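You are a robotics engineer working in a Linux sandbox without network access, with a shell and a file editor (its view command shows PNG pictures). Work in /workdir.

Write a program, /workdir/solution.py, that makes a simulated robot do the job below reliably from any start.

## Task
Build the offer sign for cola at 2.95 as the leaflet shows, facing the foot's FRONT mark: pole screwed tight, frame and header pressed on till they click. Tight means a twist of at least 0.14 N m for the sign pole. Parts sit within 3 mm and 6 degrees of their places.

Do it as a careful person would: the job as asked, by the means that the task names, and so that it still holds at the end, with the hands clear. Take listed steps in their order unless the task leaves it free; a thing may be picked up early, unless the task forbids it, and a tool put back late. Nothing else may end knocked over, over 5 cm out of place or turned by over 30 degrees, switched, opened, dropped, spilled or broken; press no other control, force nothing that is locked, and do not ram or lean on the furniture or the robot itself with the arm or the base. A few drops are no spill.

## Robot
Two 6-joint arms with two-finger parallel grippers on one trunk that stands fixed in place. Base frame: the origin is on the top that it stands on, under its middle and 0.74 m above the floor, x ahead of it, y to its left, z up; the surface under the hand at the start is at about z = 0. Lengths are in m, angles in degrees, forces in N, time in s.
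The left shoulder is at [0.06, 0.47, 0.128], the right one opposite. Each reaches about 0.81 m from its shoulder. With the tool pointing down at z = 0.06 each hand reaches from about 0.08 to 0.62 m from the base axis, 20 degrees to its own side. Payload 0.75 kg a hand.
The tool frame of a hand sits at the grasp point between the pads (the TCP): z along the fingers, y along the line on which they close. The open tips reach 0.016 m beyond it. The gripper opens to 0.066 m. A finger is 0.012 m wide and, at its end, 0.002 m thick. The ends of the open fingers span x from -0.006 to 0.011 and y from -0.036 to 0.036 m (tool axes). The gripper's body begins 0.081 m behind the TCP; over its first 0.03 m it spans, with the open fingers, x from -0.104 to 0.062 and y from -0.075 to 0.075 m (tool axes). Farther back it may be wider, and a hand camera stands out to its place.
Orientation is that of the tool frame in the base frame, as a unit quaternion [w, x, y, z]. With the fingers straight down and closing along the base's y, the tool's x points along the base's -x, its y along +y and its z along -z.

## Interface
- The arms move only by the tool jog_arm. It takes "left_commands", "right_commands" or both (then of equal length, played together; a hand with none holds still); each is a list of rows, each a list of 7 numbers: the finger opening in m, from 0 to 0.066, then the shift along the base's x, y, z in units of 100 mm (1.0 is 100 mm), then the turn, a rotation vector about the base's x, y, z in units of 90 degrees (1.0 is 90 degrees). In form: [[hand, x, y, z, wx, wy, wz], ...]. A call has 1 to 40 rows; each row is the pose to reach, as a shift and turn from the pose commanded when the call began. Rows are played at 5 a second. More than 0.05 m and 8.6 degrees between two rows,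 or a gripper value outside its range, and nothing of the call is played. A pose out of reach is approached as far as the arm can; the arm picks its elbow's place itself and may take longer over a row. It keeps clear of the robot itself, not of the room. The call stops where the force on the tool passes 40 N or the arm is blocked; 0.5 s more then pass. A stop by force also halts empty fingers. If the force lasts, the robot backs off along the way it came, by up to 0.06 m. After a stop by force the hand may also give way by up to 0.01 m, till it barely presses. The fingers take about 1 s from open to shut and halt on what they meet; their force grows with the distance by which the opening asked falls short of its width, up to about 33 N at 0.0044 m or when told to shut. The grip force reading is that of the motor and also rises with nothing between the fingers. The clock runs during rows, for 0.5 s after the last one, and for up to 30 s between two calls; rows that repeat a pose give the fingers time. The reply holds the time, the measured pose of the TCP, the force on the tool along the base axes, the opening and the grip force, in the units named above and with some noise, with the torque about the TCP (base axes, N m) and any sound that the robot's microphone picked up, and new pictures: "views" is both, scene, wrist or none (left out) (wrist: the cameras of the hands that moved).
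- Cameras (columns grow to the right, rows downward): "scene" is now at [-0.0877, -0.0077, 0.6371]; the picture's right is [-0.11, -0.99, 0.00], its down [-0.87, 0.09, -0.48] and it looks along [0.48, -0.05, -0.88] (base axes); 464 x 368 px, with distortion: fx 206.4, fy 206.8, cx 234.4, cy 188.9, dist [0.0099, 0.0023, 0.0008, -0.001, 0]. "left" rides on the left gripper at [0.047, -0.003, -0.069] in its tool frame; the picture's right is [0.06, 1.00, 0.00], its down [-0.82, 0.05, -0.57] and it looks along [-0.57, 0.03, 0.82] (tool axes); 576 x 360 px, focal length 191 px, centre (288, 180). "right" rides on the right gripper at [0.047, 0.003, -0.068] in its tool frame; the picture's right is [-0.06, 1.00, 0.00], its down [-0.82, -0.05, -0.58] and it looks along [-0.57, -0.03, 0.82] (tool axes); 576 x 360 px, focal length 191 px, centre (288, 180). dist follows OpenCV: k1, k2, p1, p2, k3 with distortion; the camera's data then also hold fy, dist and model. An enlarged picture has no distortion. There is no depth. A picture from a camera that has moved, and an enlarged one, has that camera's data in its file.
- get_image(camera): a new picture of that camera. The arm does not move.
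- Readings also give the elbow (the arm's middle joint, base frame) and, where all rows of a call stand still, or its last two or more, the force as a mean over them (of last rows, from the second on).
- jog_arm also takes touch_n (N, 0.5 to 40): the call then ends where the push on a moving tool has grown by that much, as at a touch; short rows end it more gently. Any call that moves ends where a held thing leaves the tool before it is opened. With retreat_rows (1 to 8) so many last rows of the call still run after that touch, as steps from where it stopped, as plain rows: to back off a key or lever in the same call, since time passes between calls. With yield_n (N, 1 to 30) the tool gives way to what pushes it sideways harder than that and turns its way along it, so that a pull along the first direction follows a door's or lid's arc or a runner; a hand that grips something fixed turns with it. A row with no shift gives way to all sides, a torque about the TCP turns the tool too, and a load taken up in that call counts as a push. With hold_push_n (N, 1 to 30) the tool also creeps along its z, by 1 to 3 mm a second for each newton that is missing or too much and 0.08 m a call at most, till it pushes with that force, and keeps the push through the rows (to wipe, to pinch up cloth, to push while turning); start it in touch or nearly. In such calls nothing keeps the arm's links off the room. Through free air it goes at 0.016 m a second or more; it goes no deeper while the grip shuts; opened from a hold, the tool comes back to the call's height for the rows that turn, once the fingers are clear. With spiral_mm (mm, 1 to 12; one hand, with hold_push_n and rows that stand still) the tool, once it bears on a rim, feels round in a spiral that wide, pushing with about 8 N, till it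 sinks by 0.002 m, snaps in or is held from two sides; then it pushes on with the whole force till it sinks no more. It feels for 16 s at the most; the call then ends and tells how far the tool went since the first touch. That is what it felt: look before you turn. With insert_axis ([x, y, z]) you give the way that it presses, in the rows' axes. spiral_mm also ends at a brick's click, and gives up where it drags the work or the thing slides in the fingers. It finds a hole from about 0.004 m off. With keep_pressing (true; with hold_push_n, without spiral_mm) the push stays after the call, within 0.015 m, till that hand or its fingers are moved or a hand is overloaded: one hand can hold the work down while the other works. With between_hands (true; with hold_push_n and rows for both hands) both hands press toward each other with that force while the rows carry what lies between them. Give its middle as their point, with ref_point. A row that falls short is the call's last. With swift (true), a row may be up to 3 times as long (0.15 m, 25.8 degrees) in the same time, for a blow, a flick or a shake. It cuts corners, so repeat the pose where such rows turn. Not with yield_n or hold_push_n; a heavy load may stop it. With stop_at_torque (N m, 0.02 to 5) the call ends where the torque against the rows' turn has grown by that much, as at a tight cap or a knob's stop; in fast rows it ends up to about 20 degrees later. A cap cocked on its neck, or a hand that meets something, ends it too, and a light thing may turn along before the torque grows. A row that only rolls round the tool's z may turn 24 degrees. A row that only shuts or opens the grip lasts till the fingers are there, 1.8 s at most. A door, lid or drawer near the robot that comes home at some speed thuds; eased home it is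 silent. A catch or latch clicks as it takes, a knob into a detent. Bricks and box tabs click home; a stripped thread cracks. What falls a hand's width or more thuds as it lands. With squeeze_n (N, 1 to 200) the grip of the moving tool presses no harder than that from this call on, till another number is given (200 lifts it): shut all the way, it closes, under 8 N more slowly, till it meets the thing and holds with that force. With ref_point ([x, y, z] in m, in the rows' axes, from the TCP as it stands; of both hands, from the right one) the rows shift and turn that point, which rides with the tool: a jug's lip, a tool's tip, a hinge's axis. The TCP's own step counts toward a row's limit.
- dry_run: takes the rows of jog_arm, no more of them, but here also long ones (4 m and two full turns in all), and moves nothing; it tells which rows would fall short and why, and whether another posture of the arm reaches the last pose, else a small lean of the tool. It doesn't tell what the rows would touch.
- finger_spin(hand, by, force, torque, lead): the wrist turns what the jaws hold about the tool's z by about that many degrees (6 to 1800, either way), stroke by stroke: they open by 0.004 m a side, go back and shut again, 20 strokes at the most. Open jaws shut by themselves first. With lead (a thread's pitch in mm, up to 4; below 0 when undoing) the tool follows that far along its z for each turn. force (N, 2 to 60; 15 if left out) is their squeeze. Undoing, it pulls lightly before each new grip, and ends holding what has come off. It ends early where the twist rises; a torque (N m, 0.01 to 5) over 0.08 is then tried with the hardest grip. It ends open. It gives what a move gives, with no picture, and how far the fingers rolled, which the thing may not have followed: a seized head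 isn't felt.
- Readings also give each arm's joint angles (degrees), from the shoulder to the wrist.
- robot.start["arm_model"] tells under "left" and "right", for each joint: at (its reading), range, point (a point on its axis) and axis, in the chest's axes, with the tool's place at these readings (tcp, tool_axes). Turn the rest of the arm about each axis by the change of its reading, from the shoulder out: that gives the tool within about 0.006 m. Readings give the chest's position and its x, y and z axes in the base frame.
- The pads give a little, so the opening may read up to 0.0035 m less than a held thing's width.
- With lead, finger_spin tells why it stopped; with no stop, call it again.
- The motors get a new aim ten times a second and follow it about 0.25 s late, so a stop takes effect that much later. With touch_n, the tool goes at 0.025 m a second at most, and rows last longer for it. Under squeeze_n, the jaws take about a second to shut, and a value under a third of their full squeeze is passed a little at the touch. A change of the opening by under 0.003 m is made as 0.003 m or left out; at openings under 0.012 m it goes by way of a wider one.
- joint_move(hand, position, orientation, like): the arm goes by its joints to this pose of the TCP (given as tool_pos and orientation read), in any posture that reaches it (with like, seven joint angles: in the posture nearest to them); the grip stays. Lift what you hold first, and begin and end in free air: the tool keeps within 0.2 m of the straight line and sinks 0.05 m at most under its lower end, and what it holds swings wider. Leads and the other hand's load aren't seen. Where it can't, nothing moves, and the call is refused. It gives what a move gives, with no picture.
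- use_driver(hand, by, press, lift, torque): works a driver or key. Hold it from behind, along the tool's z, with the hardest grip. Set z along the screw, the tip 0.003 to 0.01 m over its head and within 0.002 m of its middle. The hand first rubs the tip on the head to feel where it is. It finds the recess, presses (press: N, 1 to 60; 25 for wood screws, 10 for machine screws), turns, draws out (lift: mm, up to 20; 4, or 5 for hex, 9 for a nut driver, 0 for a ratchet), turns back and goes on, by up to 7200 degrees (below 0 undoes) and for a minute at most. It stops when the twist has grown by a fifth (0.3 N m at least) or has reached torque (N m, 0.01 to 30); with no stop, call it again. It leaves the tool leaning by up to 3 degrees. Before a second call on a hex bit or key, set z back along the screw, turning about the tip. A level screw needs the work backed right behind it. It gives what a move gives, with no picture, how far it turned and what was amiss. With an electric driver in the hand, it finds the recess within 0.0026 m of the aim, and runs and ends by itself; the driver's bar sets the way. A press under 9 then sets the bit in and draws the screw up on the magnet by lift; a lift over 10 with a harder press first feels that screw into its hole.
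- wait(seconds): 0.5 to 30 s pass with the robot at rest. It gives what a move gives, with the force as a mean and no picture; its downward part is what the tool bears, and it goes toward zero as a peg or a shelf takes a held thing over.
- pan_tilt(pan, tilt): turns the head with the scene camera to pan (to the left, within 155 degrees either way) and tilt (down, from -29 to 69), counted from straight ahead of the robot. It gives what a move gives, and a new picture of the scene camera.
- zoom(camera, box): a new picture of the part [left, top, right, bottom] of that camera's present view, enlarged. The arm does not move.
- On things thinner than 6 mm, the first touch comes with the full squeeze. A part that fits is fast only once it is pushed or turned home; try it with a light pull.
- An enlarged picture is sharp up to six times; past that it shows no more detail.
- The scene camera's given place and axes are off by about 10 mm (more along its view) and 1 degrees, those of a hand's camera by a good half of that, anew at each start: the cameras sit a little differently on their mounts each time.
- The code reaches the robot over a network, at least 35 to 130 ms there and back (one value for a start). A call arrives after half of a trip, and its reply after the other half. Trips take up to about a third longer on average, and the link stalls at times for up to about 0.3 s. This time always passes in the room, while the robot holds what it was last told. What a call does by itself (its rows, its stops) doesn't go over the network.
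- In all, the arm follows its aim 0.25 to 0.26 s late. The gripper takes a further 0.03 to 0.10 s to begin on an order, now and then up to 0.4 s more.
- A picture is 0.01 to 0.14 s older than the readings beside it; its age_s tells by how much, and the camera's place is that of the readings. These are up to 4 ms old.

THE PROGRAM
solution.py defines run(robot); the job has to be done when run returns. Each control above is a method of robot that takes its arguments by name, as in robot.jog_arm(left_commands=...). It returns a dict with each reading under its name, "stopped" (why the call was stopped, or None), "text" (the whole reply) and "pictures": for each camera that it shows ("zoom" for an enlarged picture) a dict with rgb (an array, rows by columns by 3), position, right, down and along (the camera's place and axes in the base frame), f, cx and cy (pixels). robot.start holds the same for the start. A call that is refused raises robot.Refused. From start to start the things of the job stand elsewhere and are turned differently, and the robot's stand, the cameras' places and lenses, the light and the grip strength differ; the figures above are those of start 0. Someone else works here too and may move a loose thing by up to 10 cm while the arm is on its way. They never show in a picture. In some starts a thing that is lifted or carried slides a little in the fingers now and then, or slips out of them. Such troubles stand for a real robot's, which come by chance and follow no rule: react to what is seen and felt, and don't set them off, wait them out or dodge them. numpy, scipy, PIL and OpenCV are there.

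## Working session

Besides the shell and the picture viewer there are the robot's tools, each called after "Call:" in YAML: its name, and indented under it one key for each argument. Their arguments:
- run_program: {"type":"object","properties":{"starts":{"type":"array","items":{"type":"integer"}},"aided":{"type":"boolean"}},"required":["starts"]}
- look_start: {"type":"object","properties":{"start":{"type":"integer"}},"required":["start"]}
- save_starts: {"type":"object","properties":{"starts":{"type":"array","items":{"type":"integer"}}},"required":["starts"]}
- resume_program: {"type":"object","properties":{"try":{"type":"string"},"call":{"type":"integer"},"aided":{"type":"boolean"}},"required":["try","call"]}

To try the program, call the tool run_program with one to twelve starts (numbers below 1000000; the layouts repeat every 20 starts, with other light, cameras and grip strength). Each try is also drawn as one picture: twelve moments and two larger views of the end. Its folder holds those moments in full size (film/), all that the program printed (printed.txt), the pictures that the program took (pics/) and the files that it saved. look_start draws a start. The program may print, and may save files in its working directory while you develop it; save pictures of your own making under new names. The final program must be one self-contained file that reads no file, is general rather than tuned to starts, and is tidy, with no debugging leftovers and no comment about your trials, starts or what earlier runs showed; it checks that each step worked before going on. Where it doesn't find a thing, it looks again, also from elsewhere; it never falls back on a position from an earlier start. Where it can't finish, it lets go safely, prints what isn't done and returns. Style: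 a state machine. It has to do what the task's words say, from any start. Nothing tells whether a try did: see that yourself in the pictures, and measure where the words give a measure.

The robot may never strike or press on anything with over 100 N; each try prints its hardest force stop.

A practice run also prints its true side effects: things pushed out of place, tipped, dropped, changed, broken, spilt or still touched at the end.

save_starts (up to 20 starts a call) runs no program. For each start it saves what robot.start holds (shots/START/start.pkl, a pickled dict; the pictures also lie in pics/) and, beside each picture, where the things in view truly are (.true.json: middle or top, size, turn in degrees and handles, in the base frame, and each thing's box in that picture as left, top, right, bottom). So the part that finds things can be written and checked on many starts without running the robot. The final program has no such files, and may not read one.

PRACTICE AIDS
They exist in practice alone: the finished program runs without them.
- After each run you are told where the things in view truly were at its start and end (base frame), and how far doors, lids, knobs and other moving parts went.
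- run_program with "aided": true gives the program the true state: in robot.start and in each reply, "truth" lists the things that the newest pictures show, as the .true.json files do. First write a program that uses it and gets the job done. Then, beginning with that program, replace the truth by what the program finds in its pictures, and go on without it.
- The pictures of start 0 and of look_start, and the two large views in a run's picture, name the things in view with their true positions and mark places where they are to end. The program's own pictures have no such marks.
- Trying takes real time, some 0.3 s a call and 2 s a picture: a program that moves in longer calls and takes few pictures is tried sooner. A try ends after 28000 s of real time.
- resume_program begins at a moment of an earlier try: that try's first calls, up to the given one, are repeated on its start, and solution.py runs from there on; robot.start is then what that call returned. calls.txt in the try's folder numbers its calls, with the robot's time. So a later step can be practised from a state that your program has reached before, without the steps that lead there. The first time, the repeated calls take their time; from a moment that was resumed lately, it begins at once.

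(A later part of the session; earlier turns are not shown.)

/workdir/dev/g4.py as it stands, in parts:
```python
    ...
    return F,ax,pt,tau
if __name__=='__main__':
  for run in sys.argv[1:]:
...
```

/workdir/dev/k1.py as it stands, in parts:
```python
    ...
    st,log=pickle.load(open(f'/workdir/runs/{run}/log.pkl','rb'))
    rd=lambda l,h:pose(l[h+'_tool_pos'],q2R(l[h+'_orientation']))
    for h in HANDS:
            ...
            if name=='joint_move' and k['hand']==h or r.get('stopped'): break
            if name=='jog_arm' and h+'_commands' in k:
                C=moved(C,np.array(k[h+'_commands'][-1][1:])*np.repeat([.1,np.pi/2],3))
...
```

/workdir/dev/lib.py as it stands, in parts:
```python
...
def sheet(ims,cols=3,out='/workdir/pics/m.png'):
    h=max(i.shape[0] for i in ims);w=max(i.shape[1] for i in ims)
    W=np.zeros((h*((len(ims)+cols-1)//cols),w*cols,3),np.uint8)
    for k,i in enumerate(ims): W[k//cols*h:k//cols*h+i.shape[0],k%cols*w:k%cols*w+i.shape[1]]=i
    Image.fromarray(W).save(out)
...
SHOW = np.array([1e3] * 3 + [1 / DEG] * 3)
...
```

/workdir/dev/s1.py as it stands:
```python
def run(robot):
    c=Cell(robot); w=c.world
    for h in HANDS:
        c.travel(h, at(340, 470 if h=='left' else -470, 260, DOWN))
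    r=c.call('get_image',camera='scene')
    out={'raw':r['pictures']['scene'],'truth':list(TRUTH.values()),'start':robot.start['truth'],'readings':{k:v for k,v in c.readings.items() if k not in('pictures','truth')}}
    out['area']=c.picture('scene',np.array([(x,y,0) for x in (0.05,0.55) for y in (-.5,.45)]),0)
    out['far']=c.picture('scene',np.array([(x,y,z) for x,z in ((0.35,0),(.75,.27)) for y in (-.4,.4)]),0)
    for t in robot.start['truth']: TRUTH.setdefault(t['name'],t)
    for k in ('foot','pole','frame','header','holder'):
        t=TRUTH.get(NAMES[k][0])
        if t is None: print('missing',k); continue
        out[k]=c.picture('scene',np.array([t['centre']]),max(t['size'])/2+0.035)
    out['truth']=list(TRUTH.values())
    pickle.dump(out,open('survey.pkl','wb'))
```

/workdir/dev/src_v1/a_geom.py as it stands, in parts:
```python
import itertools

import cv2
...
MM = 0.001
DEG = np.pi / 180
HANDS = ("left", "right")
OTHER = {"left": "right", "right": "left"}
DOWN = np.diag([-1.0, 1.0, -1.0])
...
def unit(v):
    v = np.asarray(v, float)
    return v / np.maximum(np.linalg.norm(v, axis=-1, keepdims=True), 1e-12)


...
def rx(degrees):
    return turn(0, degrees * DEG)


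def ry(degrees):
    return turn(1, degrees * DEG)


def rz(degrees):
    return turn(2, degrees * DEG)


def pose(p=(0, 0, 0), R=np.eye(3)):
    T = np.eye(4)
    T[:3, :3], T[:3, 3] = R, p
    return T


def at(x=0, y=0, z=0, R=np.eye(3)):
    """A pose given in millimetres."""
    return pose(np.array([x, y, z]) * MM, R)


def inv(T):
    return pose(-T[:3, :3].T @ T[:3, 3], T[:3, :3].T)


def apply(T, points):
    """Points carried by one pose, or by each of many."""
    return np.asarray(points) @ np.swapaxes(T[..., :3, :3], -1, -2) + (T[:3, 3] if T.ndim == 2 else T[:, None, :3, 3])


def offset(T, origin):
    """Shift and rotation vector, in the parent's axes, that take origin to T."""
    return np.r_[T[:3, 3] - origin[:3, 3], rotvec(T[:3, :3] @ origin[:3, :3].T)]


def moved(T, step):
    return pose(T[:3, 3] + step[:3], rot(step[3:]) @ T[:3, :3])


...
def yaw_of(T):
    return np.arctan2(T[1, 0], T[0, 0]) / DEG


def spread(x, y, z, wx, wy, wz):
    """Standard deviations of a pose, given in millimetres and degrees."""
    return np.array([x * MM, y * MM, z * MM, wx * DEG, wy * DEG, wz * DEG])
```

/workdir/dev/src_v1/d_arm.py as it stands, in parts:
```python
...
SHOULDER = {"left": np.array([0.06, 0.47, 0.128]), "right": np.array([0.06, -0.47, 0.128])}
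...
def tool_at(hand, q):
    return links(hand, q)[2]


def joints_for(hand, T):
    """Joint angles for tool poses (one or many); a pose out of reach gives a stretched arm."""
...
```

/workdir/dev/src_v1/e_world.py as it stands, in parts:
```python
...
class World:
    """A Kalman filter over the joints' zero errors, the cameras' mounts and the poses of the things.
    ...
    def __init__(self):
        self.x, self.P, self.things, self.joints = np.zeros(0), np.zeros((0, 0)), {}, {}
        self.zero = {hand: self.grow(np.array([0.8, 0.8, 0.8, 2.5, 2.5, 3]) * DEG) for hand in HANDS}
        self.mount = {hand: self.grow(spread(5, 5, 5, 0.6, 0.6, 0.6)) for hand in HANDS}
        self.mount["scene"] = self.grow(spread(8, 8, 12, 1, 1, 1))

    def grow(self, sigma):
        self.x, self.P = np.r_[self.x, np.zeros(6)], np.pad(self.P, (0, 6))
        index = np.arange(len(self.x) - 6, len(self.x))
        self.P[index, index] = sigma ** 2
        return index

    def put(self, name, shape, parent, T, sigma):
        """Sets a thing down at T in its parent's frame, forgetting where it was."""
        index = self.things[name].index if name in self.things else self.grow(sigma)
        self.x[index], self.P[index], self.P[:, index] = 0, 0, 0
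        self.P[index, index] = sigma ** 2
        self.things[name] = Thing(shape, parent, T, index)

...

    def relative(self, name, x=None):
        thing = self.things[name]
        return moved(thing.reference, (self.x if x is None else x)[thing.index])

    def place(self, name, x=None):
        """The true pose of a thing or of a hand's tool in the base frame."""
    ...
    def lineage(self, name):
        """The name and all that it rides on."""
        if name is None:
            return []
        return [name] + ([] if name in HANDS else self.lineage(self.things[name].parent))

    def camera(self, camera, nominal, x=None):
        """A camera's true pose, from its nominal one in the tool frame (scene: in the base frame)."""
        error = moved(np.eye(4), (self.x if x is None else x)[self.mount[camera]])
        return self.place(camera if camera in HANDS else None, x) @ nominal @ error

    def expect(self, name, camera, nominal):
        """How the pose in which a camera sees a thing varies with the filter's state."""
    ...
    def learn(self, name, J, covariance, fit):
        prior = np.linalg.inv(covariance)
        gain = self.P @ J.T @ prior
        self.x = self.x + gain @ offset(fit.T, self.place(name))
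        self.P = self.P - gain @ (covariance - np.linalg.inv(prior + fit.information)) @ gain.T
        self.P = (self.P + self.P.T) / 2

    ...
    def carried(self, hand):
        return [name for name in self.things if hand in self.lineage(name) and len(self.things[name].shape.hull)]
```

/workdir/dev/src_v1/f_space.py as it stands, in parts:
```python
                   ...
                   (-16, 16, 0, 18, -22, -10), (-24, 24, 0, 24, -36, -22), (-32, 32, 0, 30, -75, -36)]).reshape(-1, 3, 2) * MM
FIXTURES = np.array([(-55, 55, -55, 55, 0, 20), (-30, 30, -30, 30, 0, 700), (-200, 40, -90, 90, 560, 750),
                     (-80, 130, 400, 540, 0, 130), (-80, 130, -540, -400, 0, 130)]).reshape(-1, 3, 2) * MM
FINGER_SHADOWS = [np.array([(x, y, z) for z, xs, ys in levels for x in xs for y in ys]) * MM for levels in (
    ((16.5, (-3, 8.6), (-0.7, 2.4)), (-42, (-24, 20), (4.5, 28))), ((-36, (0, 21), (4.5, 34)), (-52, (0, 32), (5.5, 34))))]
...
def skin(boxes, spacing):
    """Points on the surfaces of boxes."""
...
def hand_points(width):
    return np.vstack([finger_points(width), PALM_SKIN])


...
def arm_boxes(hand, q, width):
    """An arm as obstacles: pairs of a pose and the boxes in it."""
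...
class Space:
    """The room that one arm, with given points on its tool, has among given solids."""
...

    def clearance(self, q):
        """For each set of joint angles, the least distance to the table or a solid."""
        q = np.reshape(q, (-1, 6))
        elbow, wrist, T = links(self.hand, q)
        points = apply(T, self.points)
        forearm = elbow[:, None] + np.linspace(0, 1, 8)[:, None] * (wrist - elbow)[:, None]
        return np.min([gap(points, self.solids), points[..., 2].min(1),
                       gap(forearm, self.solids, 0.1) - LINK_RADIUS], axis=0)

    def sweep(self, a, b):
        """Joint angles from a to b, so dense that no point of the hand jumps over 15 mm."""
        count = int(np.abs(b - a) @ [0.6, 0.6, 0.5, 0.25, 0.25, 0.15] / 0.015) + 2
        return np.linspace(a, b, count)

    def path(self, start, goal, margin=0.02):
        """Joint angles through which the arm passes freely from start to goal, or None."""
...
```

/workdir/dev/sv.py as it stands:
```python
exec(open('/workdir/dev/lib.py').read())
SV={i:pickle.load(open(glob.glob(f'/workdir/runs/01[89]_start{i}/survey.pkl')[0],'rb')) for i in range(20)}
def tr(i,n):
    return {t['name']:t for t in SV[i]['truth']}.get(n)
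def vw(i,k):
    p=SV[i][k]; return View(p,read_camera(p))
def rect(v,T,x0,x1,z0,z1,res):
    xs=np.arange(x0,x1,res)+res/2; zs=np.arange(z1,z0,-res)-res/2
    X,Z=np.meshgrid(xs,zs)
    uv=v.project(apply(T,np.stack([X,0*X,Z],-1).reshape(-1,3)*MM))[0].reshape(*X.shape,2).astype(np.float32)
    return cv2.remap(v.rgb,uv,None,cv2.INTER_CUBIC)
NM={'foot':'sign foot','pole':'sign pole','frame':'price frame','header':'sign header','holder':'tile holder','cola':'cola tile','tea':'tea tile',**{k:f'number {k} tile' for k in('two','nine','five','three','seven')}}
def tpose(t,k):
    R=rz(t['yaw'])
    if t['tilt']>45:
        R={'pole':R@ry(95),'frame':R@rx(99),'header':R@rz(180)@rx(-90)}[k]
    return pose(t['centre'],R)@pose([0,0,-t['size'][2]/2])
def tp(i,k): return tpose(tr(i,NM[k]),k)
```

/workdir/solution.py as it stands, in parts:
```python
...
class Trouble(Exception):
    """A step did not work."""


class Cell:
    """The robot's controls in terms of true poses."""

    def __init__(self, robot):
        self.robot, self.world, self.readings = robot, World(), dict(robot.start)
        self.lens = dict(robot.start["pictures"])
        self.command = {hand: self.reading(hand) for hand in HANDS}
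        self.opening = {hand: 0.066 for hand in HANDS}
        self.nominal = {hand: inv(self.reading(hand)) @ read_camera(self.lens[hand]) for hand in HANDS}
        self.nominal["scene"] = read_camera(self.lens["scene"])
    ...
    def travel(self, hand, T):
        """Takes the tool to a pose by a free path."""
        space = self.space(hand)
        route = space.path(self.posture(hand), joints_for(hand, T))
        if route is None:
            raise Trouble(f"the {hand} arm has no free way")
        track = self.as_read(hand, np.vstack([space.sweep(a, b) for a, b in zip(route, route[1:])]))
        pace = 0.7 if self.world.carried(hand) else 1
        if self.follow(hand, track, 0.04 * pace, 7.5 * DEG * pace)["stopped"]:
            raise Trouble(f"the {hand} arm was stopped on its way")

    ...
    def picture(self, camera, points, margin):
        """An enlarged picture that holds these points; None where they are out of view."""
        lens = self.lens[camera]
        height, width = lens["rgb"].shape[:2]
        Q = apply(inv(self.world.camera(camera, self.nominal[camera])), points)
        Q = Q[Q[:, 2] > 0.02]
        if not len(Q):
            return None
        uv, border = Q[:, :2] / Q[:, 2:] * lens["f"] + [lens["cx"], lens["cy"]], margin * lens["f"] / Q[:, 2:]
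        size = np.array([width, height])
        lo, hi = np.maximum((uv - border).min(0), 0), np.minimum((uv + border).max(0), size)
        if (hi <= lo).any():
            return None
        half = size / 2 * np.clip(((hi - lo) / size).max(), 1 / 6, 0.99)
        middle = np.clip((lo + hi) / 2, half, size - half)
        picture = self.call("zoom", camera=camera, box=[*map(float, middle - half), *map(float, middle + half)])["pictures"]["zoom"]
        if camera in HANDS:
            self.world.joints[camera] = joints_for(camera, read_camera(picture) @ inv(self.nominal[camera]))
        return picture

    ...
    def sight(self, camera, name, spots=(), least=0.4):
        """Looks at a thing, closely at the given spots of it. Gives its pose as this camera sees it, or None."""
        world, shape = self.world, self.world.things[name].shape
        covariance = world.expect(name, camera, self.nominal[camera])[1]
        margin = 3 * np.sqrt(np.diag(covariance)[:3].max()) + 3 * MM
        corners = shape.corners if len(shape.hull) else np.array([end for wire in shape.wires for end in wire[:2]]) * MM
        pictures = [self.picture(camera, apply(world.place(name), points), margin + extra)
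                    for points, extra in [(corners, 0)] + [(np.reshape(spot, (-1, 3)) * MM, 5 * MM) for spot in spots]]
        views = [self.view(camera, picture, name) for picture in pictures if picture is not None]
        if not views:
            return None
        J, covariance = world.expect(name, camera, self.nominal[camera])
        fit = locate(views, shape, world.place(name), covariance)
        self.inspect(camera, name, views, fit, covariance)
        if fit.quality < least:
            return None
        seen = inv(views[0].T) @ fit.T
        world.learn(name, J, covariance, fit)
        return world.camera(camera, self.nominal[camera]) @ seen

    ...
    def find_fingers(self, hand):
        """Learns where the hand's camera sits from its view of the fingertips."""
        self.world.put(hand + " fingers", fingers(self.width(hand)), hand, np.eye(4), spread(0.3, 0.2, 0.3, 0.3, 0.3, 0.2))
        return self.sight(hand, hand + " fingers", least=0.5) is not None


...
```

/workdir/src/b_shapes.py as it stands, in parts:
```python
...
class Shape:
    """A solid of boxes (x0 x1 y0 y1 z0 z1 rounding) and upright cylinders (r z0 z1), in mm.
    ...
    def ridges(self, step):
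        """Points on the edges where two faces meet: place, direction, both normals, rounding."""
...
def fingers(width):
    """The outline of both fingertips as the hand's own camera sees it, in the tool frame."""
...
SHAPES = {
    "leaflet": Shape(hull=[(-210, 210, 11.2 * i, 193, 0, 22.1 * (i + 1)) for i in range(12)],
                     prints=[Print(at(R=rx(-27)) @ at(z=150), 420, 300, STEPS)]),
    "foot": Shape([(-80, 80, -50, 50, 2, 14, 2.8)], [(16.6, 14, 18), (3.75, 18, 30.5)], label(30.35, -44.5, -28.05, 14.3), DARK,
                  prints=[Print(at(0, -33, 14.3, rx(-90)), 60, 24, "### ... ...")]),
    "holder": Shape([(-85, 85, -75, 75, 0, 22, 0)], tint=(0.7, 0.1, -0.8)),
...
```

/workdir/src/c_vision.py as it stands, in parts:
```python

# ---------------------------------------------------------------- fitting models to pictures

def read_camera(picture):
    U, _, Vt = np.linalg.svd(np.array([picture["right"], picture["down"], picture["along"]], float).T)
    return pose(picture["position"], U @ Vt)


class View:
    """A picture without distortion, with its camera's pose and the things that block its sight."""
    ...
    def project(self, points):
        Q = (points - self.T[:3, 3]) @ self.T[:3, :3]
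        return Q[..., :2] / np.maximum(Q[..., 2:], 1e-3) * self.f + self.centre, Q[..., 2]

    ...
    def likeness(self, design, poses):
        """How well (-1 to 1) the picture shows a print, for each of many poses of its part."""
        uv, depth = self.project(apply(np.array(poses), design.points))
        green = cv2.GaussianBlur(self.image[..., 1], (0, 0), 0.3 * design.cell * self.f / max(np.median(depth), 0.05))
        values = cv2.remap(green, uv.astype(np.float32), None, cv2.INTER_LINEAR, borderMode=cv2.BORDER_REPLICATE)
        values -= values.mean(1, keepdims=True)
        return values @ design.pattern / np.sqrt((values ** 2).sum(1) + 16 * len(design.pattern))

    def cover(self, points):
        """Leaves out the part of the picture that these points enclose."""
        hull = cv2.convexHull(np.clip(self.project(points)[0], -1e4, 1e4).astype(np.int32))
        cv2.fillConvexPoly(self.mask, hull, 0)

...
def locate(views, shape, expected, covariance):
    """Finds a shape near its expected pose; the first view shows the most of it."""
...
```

View /workdir/pics/m.png

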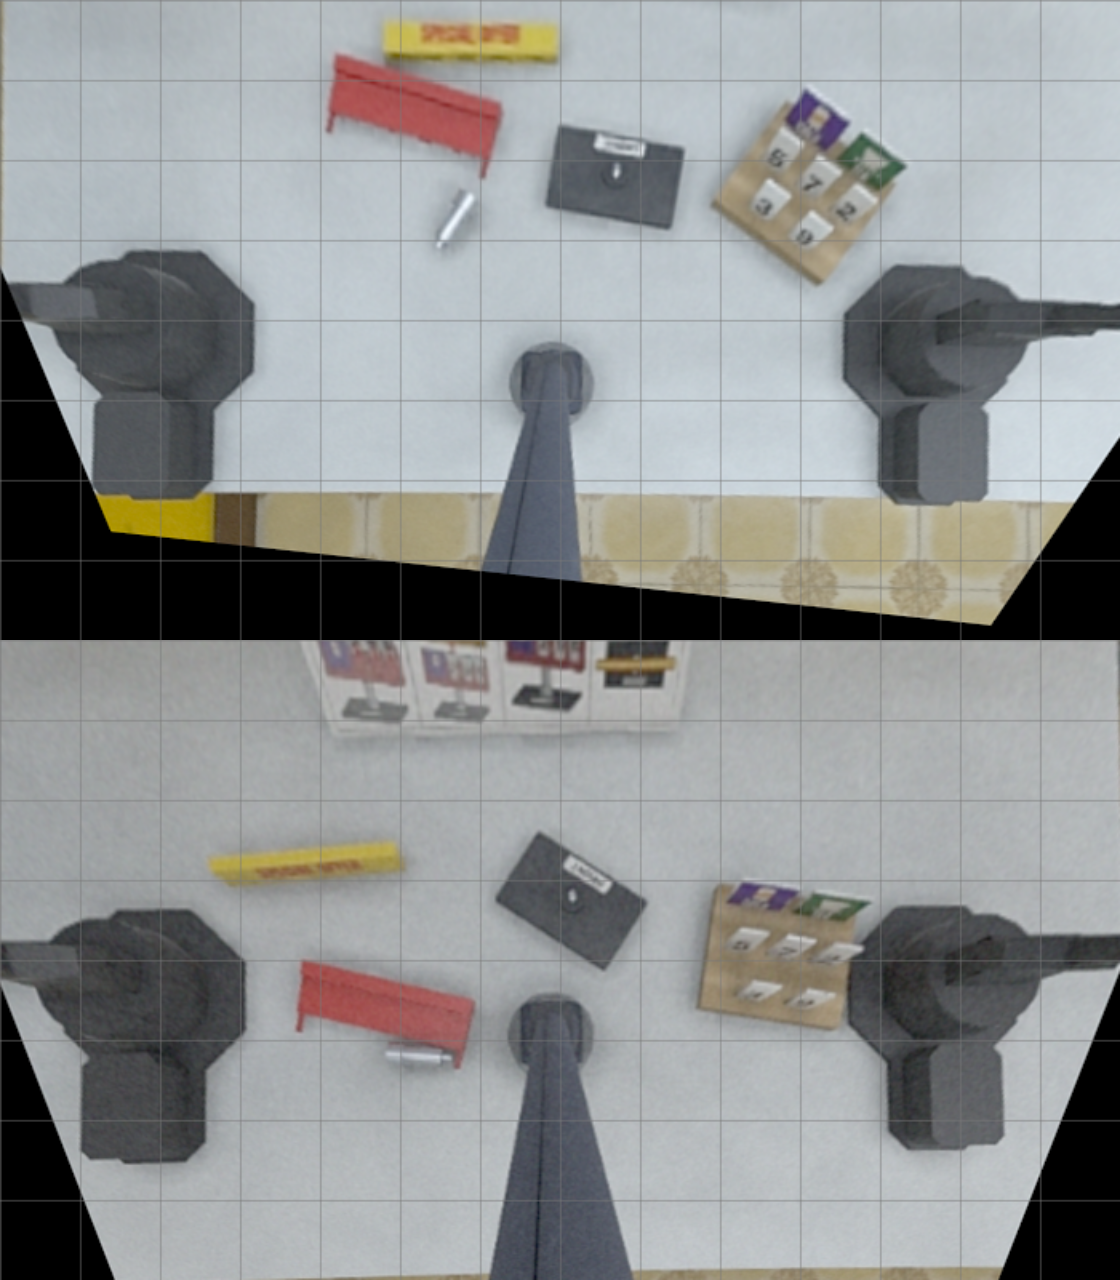

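```bash
cd /workdir; python3 - <<'EOF'
p='src/f_space.py'; s=open(p).read()
a=s.index('FIXTURES ='); b=s.index('FINGER_SHADOWS')
s=s[:a]+'''FIXTURES = [(np.eye(4), np.reshape(boxes, (-1, 3, 2)) * MM) for boxes in (
    [(-55, 55, -55, 55, 0, 20), (-30, 30, -30, 30, 0, 450)], [(-200, 40, -90, 90, 560, 750), (-30, 30, -30, 30, 450, 560)],
    [(-40, 162, 368, 572, 0, 10), (-125, 135, 400, 540, 0, 130)], [(-40, 162, -572, -368, 0, 10), (-125, 135, -540, -400, 0, 130)])]
'''+s[b:]
s=s.replace('''    def clearance(self, q):
        """For each set of joint angles, the least distance to the table or a solid."""''','''    def clearance(self, q, table=0.0):
        """For each set of joint angles, the least distance to a solid or to the table at this height."""''')
s=s.replace("points[..., 2].min(1),","points[..., 2].min(1) - table,")
open(p,'w').write(s)
EOF
cat > src/g_cell.py <<'EOF'


# ---------------------------------------------------------------- moving and looking

RUN_UP = np.array([1, -1.5, -1.5, 1.5, 1.5, 3]) * DEG
STIFFNESS = np.array([250, 280, 185, 45, 45, 10])
PARKED = {"left": at(340, 470, 260, DOWN), "right": at(340, -470, 260, DOWN)}


class Trouble(Exception):
    """A step did not work."""


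class Cell:
    """The robot's controls in terms of true poses."""

    def __init__(self, robot):
        self.robot, self.world, self.readings = robot, World(), dict(robot.start)
        self.lens = dict(robot.start["pictures"])
        self.command = {hand: self.reading(hand) for hand in HANDS}
        self.lead = {hand: np.array([0.2, -0.6, 1.4, -1.1, -1.4, 0]) * DEG for hand in HANDS}
        self.opening = {hand: 0.066 for hand in HANDS}
        self.nominal = {hand: inv(self.reading(hand)) @ read_camera(self.lens[hand]) for hand in HANDS}
        self.nominal["scene"] = read_camera(self.lens["scene"])
        self.take(robot.start)

    def reading(self, hand):
        w, x, y, z = self.readings[hand + "_orientation"]
        return pose(self.readings[hand + "_tool_pos"], Rotation.from_quat([x, y, z, w]).as_matrix())

    def width(self, hand):
        return self.readings[hand + "_width"]

    def take(self, reply):
        self.readings.update(reply)
        for hand in HANDS:
            if hand + "_tool_pos" in reply:
                self.world.joints[hand] = joints_for(hand, self.reading(hand))
        return reply

    def call(self, control, **arguments):
        return self.take(getattr(self.robot, control)(**arguments))

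    def posture(self, hand):
        return self.world.joints[hand] + self.world.x[self.world.zero[hand]]

    def aim(self, hand, q):
        """The command that brings the joints truly to these angles."""
        return tool_at(hand, q - self.world.x[self.world.zero[hand]] + self.lead[hand])

    def play(self, hand, poses, **options):
        """Commands these poses, one a row."""
        for first in range(0, len(poses), 40):
            part = poses[first:first + 40]
            rows = [[self.opening[hand], *map(float, offset(T, self.command[hand]) / np.repeat([0.1, np.pi / 2], 3))] for T in part]
            reply = self.call("jog_arm", **{hand + "_commands": rows}, **options)
            self.command[hand] = self.reading(hand) if reply["stopped"] else part[-1]
            if reply["stopped"]:
                break
        return reply

    def follow(self, hand, poses, shift, angle=4 * DEG, **options):
        """Passes through poses at a pace of so many metres and radians a row, starting and ending softly."""
        poses = [self.command[hand], *poses]
        steps = np.array([offset(B, A) for A, B in zip(poses, poses[1:])])
        cost = np.maximum(np.linalg.norm(steps[:, :3], axis=1) / shift, np.linalg.norm(steps[:, 3:], axis=1) / angle)
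        cost = np.r_[0, np.cumsum(cost + 1e-9)]
        pace = np.ones(int(cost[-1]) + 2)
        pace[[0, -1]] = 0.5
        rows = []
        for c in np.cumsum(pace) / pace.sum() * cost[-1]:
            i = min(np.searchsorted(cost, c) - 1, len(steps) - 1)
            rows.append(moved(poses[i], steps[i] * (c - cost[i]) / (cost[i + 1] - cost[i])))
        return self.play(hand, rows, **options)

    def go(self, hand, joints, shift, angle=4 * DEG):
        if self.follow(hand, self.aim(hand, np.array(joints)), shift, angle)["stopped"]:
            raise Trouble(f"the {hand} arm was stopped")

    def line(self, hand, T, pace=0.012):
        self.go(hand, [joints_for(hand, T)], pace)

    def travel(self, hand, T):
        """Takes the tool to a pose by a free path."""
        space = self.space(hand)
        route = space.path(self.posture(hand), joints_for(hand, T))
        if route is None:
            raise Trouble(f"the {hand} arm has no free way")
        pace = 0.7 if self.world.carried(hand) else 1
        self.world.loosen(hand, np.abs(route[-1] - route[0]).max())
        self.go(hand, np.vstack([space.sweep(a, b) for a, b in zip(route, route[1:])]), 0.04 * pace, 7.5 * DEG * pace)

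    def park(self, hand):
        if np.linalg.norm(offset(self.world.place(hand), PARKED[hand])[:3]) > 0.03:
            self.travel(hand, PARKED[hand])

    def arrive(self, hand, T, way, tolerance, point=np.eye(4), tries=4):
        """Comes to a pose through a free one, till a point of the tool is within the tolerance in its own axes.

        Each try runs up from the same side, so that the joints' friction repeats and can be allowed for.
        """
        goal, free = joints_for(hand, T), joints_for(hand, way)
        for attempt in range(tries):
            leave = [free] if self.world.place(hand)[:3, 2] @ offset(self.world.place(hand), way)[:3] > 0.005 else []
            self.go(hand, [*leave, free + RUN_UP, free, goal], 0.01, 2 * DEG)
            error = offset(inv(T @ point) @ self.world.place(hand) @ point, np.eye(4))
            if (np.abs(error) <= tolerance).all() or attempt == tries - 1:
                return error
            gain = 1 if (np.abs(error) > 3 * tolerance).any() else 0.7
            self.lead[hand] = np.clip(self.lead[hand] + gain * (goal - self.posture(hand)), -4 * DEG, 4 * DEG)

    def push(self, hand, T, force):
        """Commands a pose and so much beyond it as the soft joints need to push there with this force."""
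        q = joints_for(hand, T)
        slope = (tool_at(hand, q + 1e-6 * np.eye(6))[:, :3, 3] - T[:3, 3]) / 1e-6
        return self.follow(hand, [self.aim(hand, q + slope @ force / STIFFNESS)], 0.003)

    def grip(self, hand, opening, **options):
        self.opening[hand] = float(opening)
        self.play(hand, [self.command[hand]] * 2, **options)
        return self.width(hand)

    def arm(self, hand):
        return arm_boxes(hand, self.posture(hand), self.width(hand))

    def solids(self, without=()):
        """The fixtures and the things that stand about."""
        world = self.world
        return FIXTURES + [(world.place(name), thing.shape.hull) for name, thing in world.things.items()
                           if len(thing.shape.hull) and not {*without, *HANDS} & {*world.lineage(name)}]

    def space(self, hand):
        """The room that an arm has with what it carries."""
        world, other = self.world, OTHER[hand]
        load = [apply(world.relative(name), skin(SHAPES[name].hull, 0.012)) for name in world.carried(hand)]
        solids = self.solids() + self.arm(other) + [(world.place(name), SHAPES[name].hull) for name in world.carried(other)]
        return Space(hand, np.vstack([hand_points(self.width(hand)), *load]), solids)

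    def turn_head(self, pan):
        self.lens["scene"] = self.call("pan_tilt", pan=pan, tilt=60)["pictures"]["scene"]
        self.nominal["scene"] = read_camera(self.lens["scene"])

    def picture(self, camera, points, margin):
        """An enlarged picture that holds these points; None where they are out of view."""
        lens = self.lens[camera]
        height, width = lens["rgb"].shape[:2]
        Q = apply(inv(self.world.camera(camera, self.nominal[camera])), points)
        Q = Q[Q[:, 2] > 0.02]
        if not len(Q):
            return None
        uv, border = Q[:, :2] / Q[:, 2:] * lens["f"] + [lens["cx"], lens["cy"]], margin * lens["f"] / Q[:, 2:]
        size = np.array([width, height])
        lo, hi = np.maximum((uv - border).min(0), 0), np.minimum((uv + border).max(0), size)
        if (hi <= lo).any():
            return None
        half = size / 2 * np.clip(((hi - lo) / size).max(), 1 / 6, 0.99)
        middle = np.clip((lo + hi) / 2, half, size - half)
        picture = self.call("zoom", camera=camera, box=[*map(float, middle - half), *map(float, middle + half)])["pictures"]["zoom"]
        if camera in HANDS:
            self.world.joints[camera] = joints_for(camera, read_camera(picture) @ inv(self.nominal[camera]))
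        return picture

    def view(self, camera, picture, name):
        """A picture for finding a thing in, knowing what else blocks the sight."""
        world = self.world
        blockers = [(thing.shape, world.place(other)) for other, thing in world.things.items()
                    if other != name and len(thing.shape.hull)]
        blockers += [(Shape(np.c_[boxes.reshape(-1, 6) / MM, np.zeros(len(boxes))]), T)
                     for hand in HANDS if hand != camera for T, boxes in self.arm(hand)]
        view = View(picture, world.camera(camera, self.nominal[camera]), blockers)
        if camera in HANDS and name in SHAPES:
            for side, shadow in itertools.product((-1, 1), FINGER_SHADOWS):
                view.cover(apply(world.place(camera), (shadow + [0, self.width(camera) / 2, 0]) * [1, side, 1]))
        return view

    def sight(self, camera, name, spots=(), least=0.4):
        """Looks at a thing, closely at the given spots of it. Gives its pose as this camera sees it, or None."""
        world, shape = self.world, self.world.things[name].shape
        covariance = world.expect(name, camera, self.nominal[camera])[1]
        margin = 3 * np.sqrt(np.diag(covariance)[:3].max()) + 3 * MM
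        corners = shape.corners if len(shape.hull) else np.array([end for wire in shape.wires for end in wire[:2]]) * MM
        pictures = [self.picture(camera, apply(world.place(name), points), margin + extra)
                    for points, extra in [(corners, 0)] + [(np.reshape(spot, (-1, 3)) * MM, 5 * MM) for spot in spots]]
        views = [self.view(camera, picture, name) for picture in pictures if picture is not None]
        return self.absorb(camera, name, views, least) if views else None

    def absorb(self, camera, name, views, least):
        """Fits a thing to views of it and, if it is there, learns from them."""
        world = self.world
        J, covariance = world.expect(name, camera, self.nominal[camera])
        fit = locate(views, world.things[name].shape, world.place(name), covariance)
        if fit.quality < least:
            return None
        seen = inv(views[0].T) @ fit.T
        world.learn(name, J, covariance, fit)
        return world.camera(camera, self.nominal[camera]) @ seen

    def find_fingers(self, hand):
        """Learns where the hand's camera sits from its view of the fingertips."""
        self.world.put(hand + " fingers", fingers(self.width(hand)), hand, np.eye(4), spread(0.3, 0.2, 0.3, 0.3, 0.3, 0.2))
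        return self.sight(hand, hand + " fingers", least=0.5) is not None
EOF
python3 - <<'EOF'
p='/workdir/src/e_world.py'; s=open(p).read()
s=s.replace('''    def relative(self, name, x=None):''','''    def loosen(self, hand, angle):
        """The joints' errors change with the posture; angle is how far the arm moves."""
        self.P[self.zero[hand], self.zero[hand]] += (np.array([0.15, 0.2, 0.2, 0.5, 0.5, 0.3]) * DEG) ** 2 * min(angle, 1)

    def relative(self, name, x=None):''')
open(p,'w').write(s)
EOF
cat > src/h_survey.py <<'EOF'


# ---------------------------------------------------------------- finding things on the table

AREA = np.array([(x, y, 0) for x in (0.02, 0.55) for y in (-0.5, 0.47)])
WIDE_PLACES = ((-40, 55), (40, 55))
NARROW_PLACES = ((-52, 0), (0, 0), (52, 0), (-30, -55), (30, -55))
NUMBERS = ("two", "three", "five", "seven", "nine")

# How a thing looks from afar: the ways it can rest, the step of the headings to try, its colour
# (as shares of the table's; None where only its contours show), and its area in m^2.
Looks = namedtuple("Looks", "rests step colour area")
LOOKS = {
    "foot": Looks([np.eye(3)], 180, lambda r, g, b: (r < 0.5) & (b < 0.5) & (r < 1.3 * b), 0.016),
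    "holder": Looks([np.eye(3)], 45, lambda r, g, b: (r > 1.45 * b) & (g > 1.1 * b) & (g < 2.2 * b), 0.018),
    "frame": Looks([np.eye(3), rx(98.4), rx(-97.8)], 180, lambda r, g, b: (r > 1.8 * g) & (g < 1.5 * b), 0.012),
    "header": Looks([np.eye(3), rx(90), rx(-90), rx(180)], 180, lambda r, g, b: (g > 2 * b) & (r > 2 * b), 0.006),
    "pole": Looks([np.eye(3), ry(94.6)], 30, None, 0.003),
    **{name: Looks([rx(90), rx(-90)], 30, None, 0.003) for name in ("cola", *NUMBERS)},
}


def resting(shape, R):
    """The pose in which a shape, so turned, rests on the table round the origin."""
    points = shape.ridges(2 * MM)[0] @ R.T
    middle = (points.min(0) + points.max(0)) / 2
    return pose([-middle[0], -middle[1], -min(points[:, 2].min(), 0) if R[2, 2] > 0.99 else -points[:, 2].min()], R)


def patches(view, looks):
    """The patches of a view with about a thing's colour and size: their middles and headings, the likeliest first."""
    if looks.colour:
        found = looks.colour(*np.moveaxis(view.image / np.median(view.image[view.mask > 0], axis=0), 2, 0))
    else:
        grey, known = view.image.mean(2), view.mask.astype(np.float32)
        ground = cv2.GaussianBlur(grey * known, (0, 0), 3) / (cv2.GaussianBlur(known, (0, 0), 3) + 1e-6)
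        found = cv2.GaussianBlur(np.abs(grey - ground) * known, (0, 0), 1.5) > 0.022 * np.median(grey)
    count, labels = cv2.connectedComponents(cv2.morphologyEx(found * view.mask, cv2.MORPH_CLOSE, np.ones((3, 3))))
    result = []
    for label_ in range(1, count):
        points = view.ground(np.argwhere(labels == label_)[:, ::-1], 0.015)
        middle, sight = points.mean(0), points.mean(0) - view.T[:3, 3]
        share = len(points) * (sight @ view.T[:3, 2]) ** 3 / (view.f ** 2 * abs(sight[2])) / looks.area
        if 0.2 < share < 3 and min(np.linalg.norm(middle - SHOULDER[hand]) for hand in HANDS) < 0.7 and middle[0] > -0.15:
            along = np.linalg.eigh(np.cov(points[:, :2].T))[1][:, 1]
            result.append((abs(np.log(share)), middle * [1, 1, 0], np.arctan2(along[1], along[0]) / DEG))
    return [patch[1:] for patch in sorted(result, key=lambda patch: patch[0])]


def wide_tiles(view, holder):
    """How purple (above 0) or green (below) the two wide places of the holder look."""
    faces = [[(x + dx, y - 2, z) for dx in range(-28, 29, 8) for z in (55, 62, 69)] for x, y in WIDE_PLACES]
    uv = view.project(apply(holder, np.array(faces) * MM))[0].astype(np.float32)
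    r, g, b = np.moveaxis(cv2.remap(view.image, uv, None, cv2.INTER_LINEAR, borderMode=cv2.BORDER_REPLICATE) + 1, 2, 0)
    return np.median(np.where(g > r, r - g, np.maximum(b - g, 0)) / (r + g + b), axis=1)


def evidence(view, name, fit):
    """How well a fitted pose explains the picture: by the outline and by the prints that face the camera."""
    total = fit.quality
    for design in SHAPES[name].prints:
        if unit(apply(inv(fit.T), view.T[:3, 3]) - design.points.mean(0)) @ design.normal > 0.25:
            total += 0.3 * (view.likeness(design, [fit.T])[0] - 0.35)
    if name == "holder":
        total += 2 * np.minimum(np.abs(wide_tiles(view, fit.T)), 0.1).sum()
    return total


class Survey:
    """Finds things anew, wherever they lie."""

    def __init__(self, cell):
        self.cell, self.world = cell, cell.world

    def lookouts(self):
        """Takes up one point of view after the other and gives its camera."""
        for hand in HANDS:
            self.cell.park(hand)
        yield "scene"
        for pan in (25, -25, 0):
            self.cell.turn_head(pan)
            yield "scene"
        for hand, side in zip(HANDS, (1, -1)):
            if not self.world.carried(hand):
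                self.cell.travel(hand, at(230, side * 200, 240, DOWN))
                yield hand
                self.cell.park(hand)

    def find(self, name):
        former = self.world.things.pop(name, None)
        riders = {other: self.world.things.pop(other) for other in self.world.riders(name)}
        try:
            for camera in self.lookouts():
                if self.find_leaflet(camera) if name == "leaflet" else self.find_part(camera, name):
                    return
            raise Trouble(f"the {name} was not found")
        finally:
            self.world.things.update(riders)
            if former:
                self.world.things.setdefault(name, former)

    def find_leaflet(self, camera):
        view = self.cell.view(camera, self.cell.picture(camera, np.vstack([AREA, AREA + [0.2, 0, 0.3]]), 0), "leaflet")
        design, random = SHAPES["leaflet"].prints[0], np.random.default_rng(0)
        best = np.array([450, 0, -90])
        for reach, count in (((250, 450, 30), 30000), ((20, 20, 8), 2000), ((6, 6, 3), 2000)):
            tries = best + random.uniform(-1, 1, (count, 3)) * reach
            scores = np.concatenate([view.likeness(design, [at(x, y, 0, rz(yaw)) for x, y, yaw in part])
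                                     for part in np.split(tries, count // 2000)])
            best = tries[scores.argmax()]
        if scores.max() > 0.6:
            self.world.put("leaflet", SHAPES["leaflet"], None, at(*best[:2], 0, rz(best[2])), spread(10, 10, 1, 1, 1, 2))
        return scores.max() > 0.6

    def overview(self, camera, name):
        """A view of the whole work area in which the robot and the known things are left out."""
        view = self.cell.view(camera, self.cell.picture(camera, AREA, 0), name)
        arms = [solid for hand in HANDS if hand != camera for solid in self.cell.arm(hand)]
        for T, boxes in self.cell.solids() + arms:
            for box in boxes + np.array([-4, 4]) * MM:
                corners = apply(T, list(itertools.product(*box)))
                if view.project(corners)[1].min() > 0.05:
                    view.cover(corners)
        return view

    def find_part(self, camera, name):
        cell, world, shape, looks = self.cell, self.world, SHAPES[name], LOOKS[name]
        size = np.ptp(shape.corners, axis=0).max()
        sigma, best = spread(0.1 * size / MM, 0.1 * size / MM, 0.3, 0.3, 0.3, min(0.4 * looks.step, 12)), (0,)
        for middle, heading in patches(self.overview(camera, name), looks)[:4]:
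            view = cell.view(camera, cell.picture(camera, middle[None] + [0, 0, 0.02], size / 2 + 0.035), name)
            for R in looks.rests:
                upright = name == "pole" and R[2, 2] > 0.99
                for yaw in [0] if upright else range(0, 360, looks.step):
                    world.put(name, shape, None, pose(middle, rz(heading + yaw)) @ resting(shape, R), sigma)
                    fit = locate([view], shape, world.place(name), world.expect(name, camera, cell.nominal[camera])[1])
                    best = max(best, (evidence(view, name, fit), fit.T, R, view), key=lambda option: option[0])
            if best[0] > 0.55:
                break
        if best[0] < 0.3:
            world.things.pop(name, None)
            return False
        _, T, R, view = best
        T = T @ inv(resting(shape, R))
        world.put(name, shape, None, pose([*T[:2, 3], 0], rz(yaw_of(T))) @ resting(shape, R), sigma)
        cell.absorb(camera, name, [view], 0)
        return True

    def read_tiles(self):
        """Tells which tile stands in which place of the holder."""
        cell, world = self.cell, self.world
        for camera in self.lookouts():
            holder = world.place("holder")
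            picture = cell.picture(camera, apply(holder, SHAPES["holder"].corners * [1, 1, 3.5]), 0.01)
            if picture is None:
                continue
            view = cell.view(camera, picture, "holder")
            shifts = list(itertools.product(range(-4, 5), range(-8, 9)))
            scores = np.array([[view.likeness(SHAPES[name].prints[0], [holder @ at(x + dx, y, 10 + dz) for dx, dz in shifts]).max()
                                for x, y in NARROW_PLACES] for name in NUMBERS])
            order = max(itertools.permutations(range(5)), key=lambda order: scores[range(5), order].sum())
            purple = wide_tiles(view, holder)
            if scores[range(5), order].min() > 0.6 and np.ptp(purple) > 0.05:
                places = [WIDE_PLACES[purple.argmax()], WIDE_PLACES[purple.argmin()], *(NARROW_PLACES[i] for i in order)]
                for name, (x, y) in zip(("cola", "tea", *NUMBERS), places):
                    world.put(name, SHAPES[name], "holder", at(x, y, 10), spread(0.5, 0.3, 0.3, 1, 0.5, 0.5))
                return
        raise Trouble("the tiles could not be told apart")
EOF
python3 - <<'EOF'
p='/workdir/src/a_geom.py'; s=open(p).read()
s=s.replace("import itertools\n","import heapq\nimport itertools\nfrom collections import namedtuple\n")
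open(p,'w').write(s)
p='/workdir/src/e_world.py'; s=open(p).read()
s=s.replace('''    def camera(self, camera''','''    def riders(self, name):
        """All that rides on a thing or a hand."""
        direct = [other for other, thing in self.things.items() if thing.parent == name]
        return direct + [rider for other in direct for rider in self.riders(other)]

    def camera(self, camera''')
s=s.replace('''[name for name in self.things if hand in self.lineage(name) and len(self.things[name].shape.hull)]''','''[name for name in self.riders(hand) if name in SHAPES]''')
s=s.replace('''        index = self.things[name].index if name in self.things else self.grow(sigma)
''','''        if name not in self.slots:
            self.slots[name] = self.grow(sigma)
        index = self.slots[name]
''')
s=s.replace("self.x, self.P, self.things, self.joints = np.zeros(0), np.zeros((0, 0)), {}, {}","self.x, self.P, self.things, self.slots, self.joints = np.zeros(0), np.zeros((0, 0)), {}, {}, {}")
open(p,'w').write(s)
EOF
cat > dev/t_survey.py <<'EOF'
exec(open('/workdir/dev/sv.py').read())
class Fake:
    def __init__(s,i):
        s.d=SV[i]; st=pickle.load(open(f'/workdir/shots/{i}/start.pkl','rb')); s.start={**st,**s.d['readings'],'pictures':st['pictures']}; s.n=0
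    def zoom(s,camera,box):
        s.n+=1
        L=s.start['pictures']['scene']; f=L['f']*464/(box[2]-box[0]); cx=(L['cx']-box[0])*f/L['f']; cy=(L['cy']-box[1])*f/L['f']
        U,V=np.meshgrid(np.arange(464)+.5,np.arange(368)+.5); x,y=(U-cx)/f,(V-cy)/f
        out=np.zeros((368,464,3),np.uint8)
        for p in sorted((s.d[k] for k in('raw','area','far','foot','pole','frame','header','holder') if k in s.d),key=lambda p:p['f']):
            if p['f']>1.6*f: continue
            uv=np.float32(np.dstack([x*p['f']+p['cx']-.5,y*p['f']+p['cy']-.5])); ok=(uv>=0).all(2)&(uv[...,0]<463)&(uv[...,1]<367)
            if ok.mean()>.6 or p is s.d['raw']: out[ok]=cv2.remap(p['rgb'],uv,None,cv2.INTER_CUBIC,borderMode=cv2.BORDER_REPLICATE)[ok]
        return dict(pictures=dict(zoom={**L,'rgb':out,'f':f,'cx':cx,'cy':cy}))
    def pan_tilt(s,**k): raise Trouble('pan')
_ev=evidence; EV=[]
def evidence(view,name,fit):
    e=_ev(view,name,fit); EV.append((e,fit.quality,fit.T)); return e
if __name__=='__main__':
  for i in map(int,sys.argv[1:]):
    c=Cell(Fake(i)); s=Survey(c); t0=time.time(); print('== start',i)
    for n in('leaflet','foot','holder','frame','header','tiles','pole'):
        EV.clear(); t1=time.time()
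        try: s.read_tiles() if n=='tiles' else s.find(n)
        except Trouble as e: print('  ',n,'FAILED',[round(e[0],2) for e in EV]); continue
        if n=='tiles': print('   tiles',[(k,*(c.world.relative(k)[:2,3]*1e3).round().astype(int).tolist()) for k in('cola','two','nine','five')]); continue
        if n=='leaflet':
            t=tr(i,n); T=pose([*t['centre'][:2],0],rz(t['yaw']))@at(0,-96.5) if t else np.eye(4)
        else: T=tp(i,n)
        E=c.world.place(n); e=offset(E,T)*SHOW
        if n=='pole': e[3:]=np.cross(T[:3,2],E[:3,2])/DEG; e[3]+=0 if T[:3,2]@E[:3,2]>0 else 180
        other=[x[0] for x in EV if (np.abs(offset(x[2],E)[3:]).max()>20*DEG if n!='pole' else x[2][:3,2]@E[:3,2]<.9)]
        print('  ',n,e.round(0),'best %.2f q %.2f next %.2f'%(*max([x[:2] for x in EV],default=(0,0)),max(other,default=0)),'n',len(EV),'%.1fs'%(time.time()-t1))
    pickle.dump((c.world.x,c.world.P,{k:(t.parent,t.reference,t.index) for k,t in c.world.things.items()}),open(f'/workdir/dev/found_{i}.pkl','wb'))
EOF
export OMP_NUM_THREADS=1 OPENBLAS_NUM_THREADS=1; python3 dev/t_survey.py 0 1 2
```

```text
== start 0
   leaflet [23.  4.  0.  0.  0. -3.] best 0.00 q 0.00 next 0.00 n 0 1.5s
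   foot FAILED [np.float64(0.1), np.float64(0.18)]
   holder [14. -3. -0.  0.  0. -0.] best 0.99 q 0.59 next 0.62 n 8 2.2s
   frame FAILED []
   header FAILED []
   tiles [('cola', -40, 55), ('two', 52, 0), ('nine', 30, -55), ('five', -52, 0)]
   pole [ 105. -386.   -0.    0.    0.   -2.] best 0.31 q 0.31 next 0.26 n 52 11.9s
== start 1
   leaflet [ 3. -9.  0.  0.  0.  1.] best 0.00 q 0.00 next 0.00 n 0 1.5s
   foot [-301.  -81.   -0.   -0.    0.   27.] best 0.33 q 0.27 next 0.26 n 2 0.9s
   holder [  9. -12.  -0.  -0.  -0.  -0.] best 0.91 q 0.51 next 0.52 n 16 4.5s
   frame [ 7. -9.  0.  0. -0.  0.] best 0.91 q 0.76 next 0.50 n 6 3.1s
   header [ 8. -7. -0.  0. -1.  0.] best 1.05 q 0.87 next 0.87 n 8 2.3s
   tiles [('cola', -40, 55), ('two', 52, 0), ('nine', 30, -55), ('five', -52, 0)]
   pole [ 6. -8. -0.  0. -0.  0.] best 0.49 q 0.49 next 0.35 n 52 13.7s
== start 2
   leaflet [ 5. 16.  0.  0.  0. -2.] best 0.00 q 0.00 next 0.00 n 0 1.5s
   foot [-253.  -12.   -1.   -0.    0.  -99.] best 0.35 q 0.27 next 0.11 n 2 0.9s
   holder [ 8.  8. -0. -0. -0. -0.] best 0.93 q 0.53 next 0.54 n 8 2.5s
   frame [ 8. 11.  0.  0. -0. -0.] best 0.94 q 0.81 next 0.53 n 6 3.2s
   header [ 8. 12. -0. -0. -1. -0.] best 1.06 q 0.88 next 0.88 n 8 2.3s
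   tiles [('cola', -40, 55), ('two', 52, 0), ('nine', 30, -55), ('five', -52, 0)]
   pole [ 5. 12. -0. -0. -0. -1.] best 0.49 q 0.49 next 0.38 n 52 14.0s
```

```bash
cd /workdir; cat > /tmp/a.py <<'EOF'
__name__='x'
exec(open('/workdir/dev/t_survey.py').read())
ims=[]
for i in (0,1,9):
    c=Cell(Fake(i)); s=Survey(c); s.find('leaflet')
    v=s.overview('scene','foot')
    n=v.image/np.median(v.image[v.mask>0],axis=0)
    im=v.rgb.copy(); im[v.mask==0]//=2; ims.append(im)
    for k in('foot','frame','header'):
        m=LOOKS[k].colour(*np.moveaxis(n,2,0))*v.mask; ims.append(np.dstack([m*255]*3).astype(np.uint8))
        print(i,k,[(p.round(2),round(h)) for p,h in patches(v,LOOKS[k])])
sheet(ims,4)
for i in range(20):
    v=vw(i,'area'); t=np.median(v.image.reshape(-1,3),axis=0); o=[]
    for k,p in (('foot',(50,10,14)),('frame',(-60,6,40)),('header',(85,0,19)),('holder',(0,-30,22))):
        u=v.project(apply(tp(i,k),np.array([p])*MM))[0][0].astype(int); o.append((v.image[u[1],u[0]]/t).round(2))
    print(i,t.round(),*o)
EOF
export OMP_NUM_THREADS=1 OPENBLAS_NUM_THREADS=1; python3 /tmp/a.py
```

```text
0 foot [(array([-0.1 ,  0.02,  0.  ]), 98)]
0 frame []
0 header []
1 foot [(array([-0.1 , -0.03,  0.  ]), -146)]
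1 frame [(array([0.26, 0.26, 0.  ]), 99)]
1 header [(array([0.37, 0.3 , 0.  ]), 96)]
9 foot [(array([-0.12, -0.01,  0.  ]), -178)]
9 frame [(array([0.34, 0.32, 0.  ]), 86)]
9 header [(array([0.38, 0.24, 0.  ]), 90)]
0 [151. 162. 168.] [0.27 0.28 0.3 ] [0.91 0.26 0.25] [0.83 0.68 0.19] [0.67 0.54 0.38]
1 [122. 125. 127.] [0.31 0.31 0.34] [0.72 0.18 0.16] [1.08 0.88 0.24] [0.75 0.6  0.41]
2 [143. 146. 138.] [0.29 0.3  0.32] [0.65 0.19 0.17] [1.01 0.86 0.3 ] [0.75 0.61 0.4 ]
3 [156. 164. 173.] [0.33 0.34 0.36] [0.63 0.16 0.15] [0.8  0.81 0.79] [0.85 0.78 0.7 ]
4 [140. 147. 146.] [0.3  0.31 0.33] [0.6  0.14 0.12] [0.72 0.59 0.21] [0.82 0.68 0.49]
5 [138. 144. 147.] [0.25 0.25 0.28] [0.68 0.19 0.18] [1.12 0.94 0.31] [1.05 1.06 1.03]
6 [134. 136. 137.] [0.32 0.31 0.34] [0.69 0.18 0.16] [1.17 0.97 0.22] [0.71 0.56 0.38]
7 [177. 183. 189.] [0.3  0.31 0.33] [0.76 0.31 0.27] [1.08 0.91 0.26] [0.95 0.9  0.83]
8 [139. 146. 144.] [0.33 0.33 0.35] [0.64 0.18 0.16] [1.16 0.96 0.24] [0.95 0.92 0.9 ]
9 [165. 177. 175.] [0.28 0.3  0.31] [0.62 0.15 0.13] [0.86 0.7  0.22] [0.73 0.64 0.5 ]
10 [125. 127. 128.] [0.32 0.32 0.35] [0.95 0.29 0.27] [0.96 0.8  0.29] [0.67 0.55 0.39]
11 [168. 175. 172.] [0.3  0.3  0.32] [0.89 0.25 0.22] [0.89 0.73 0.23] [1.01 0.99 0.96]
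12 [124. 126. 122.] [0.27 0.28 0.3 ] [0.91 0.23 0.2 ] [0.89 0.74 0.24] [0.78 0.64 0.45]
13 [126. 130. 130.] [0.3  0.31 0.32] [1.02 0.96 0.95] [1.17 0.97 0.32] [1.   0.94 0.88]
14 [125. 127. 128.] [0.27 0.28 0.3 ] [0.8  0.2  0.19] [0.69 0.65 0.57] [0.68 0.55 0.38]
15 [121. 131. 129.] [0.28 0.28 0.3 ] [0.64 0.19 0.18] [1.16 0.94 0.23] [0.71 0.57 0.38]
16 [149. 147. 139.] [0.28 0.29 0.31] [0.88 0.23 0.21] [1.14 0.97 0.23] [0.73 0.6  0.41]
17 [126. 124. 113.] [0.27 0.28 0.31] [0.63 0.19 0.17] [1.16 0.97 0.28] [0.93 0.89 0.84]
18 [142. 143. 134.] [0.31 0.31 0.33] [0.55 0.12 0.09] [0.88 0.73 0.25] [0.77 0.62 0.43]
19 [125. 122. 113.] [0.24 0.24 0.25] [0.91 0.25 0.23] [1.18 0.99 0.22] [1.14 1.13 1.12]
```

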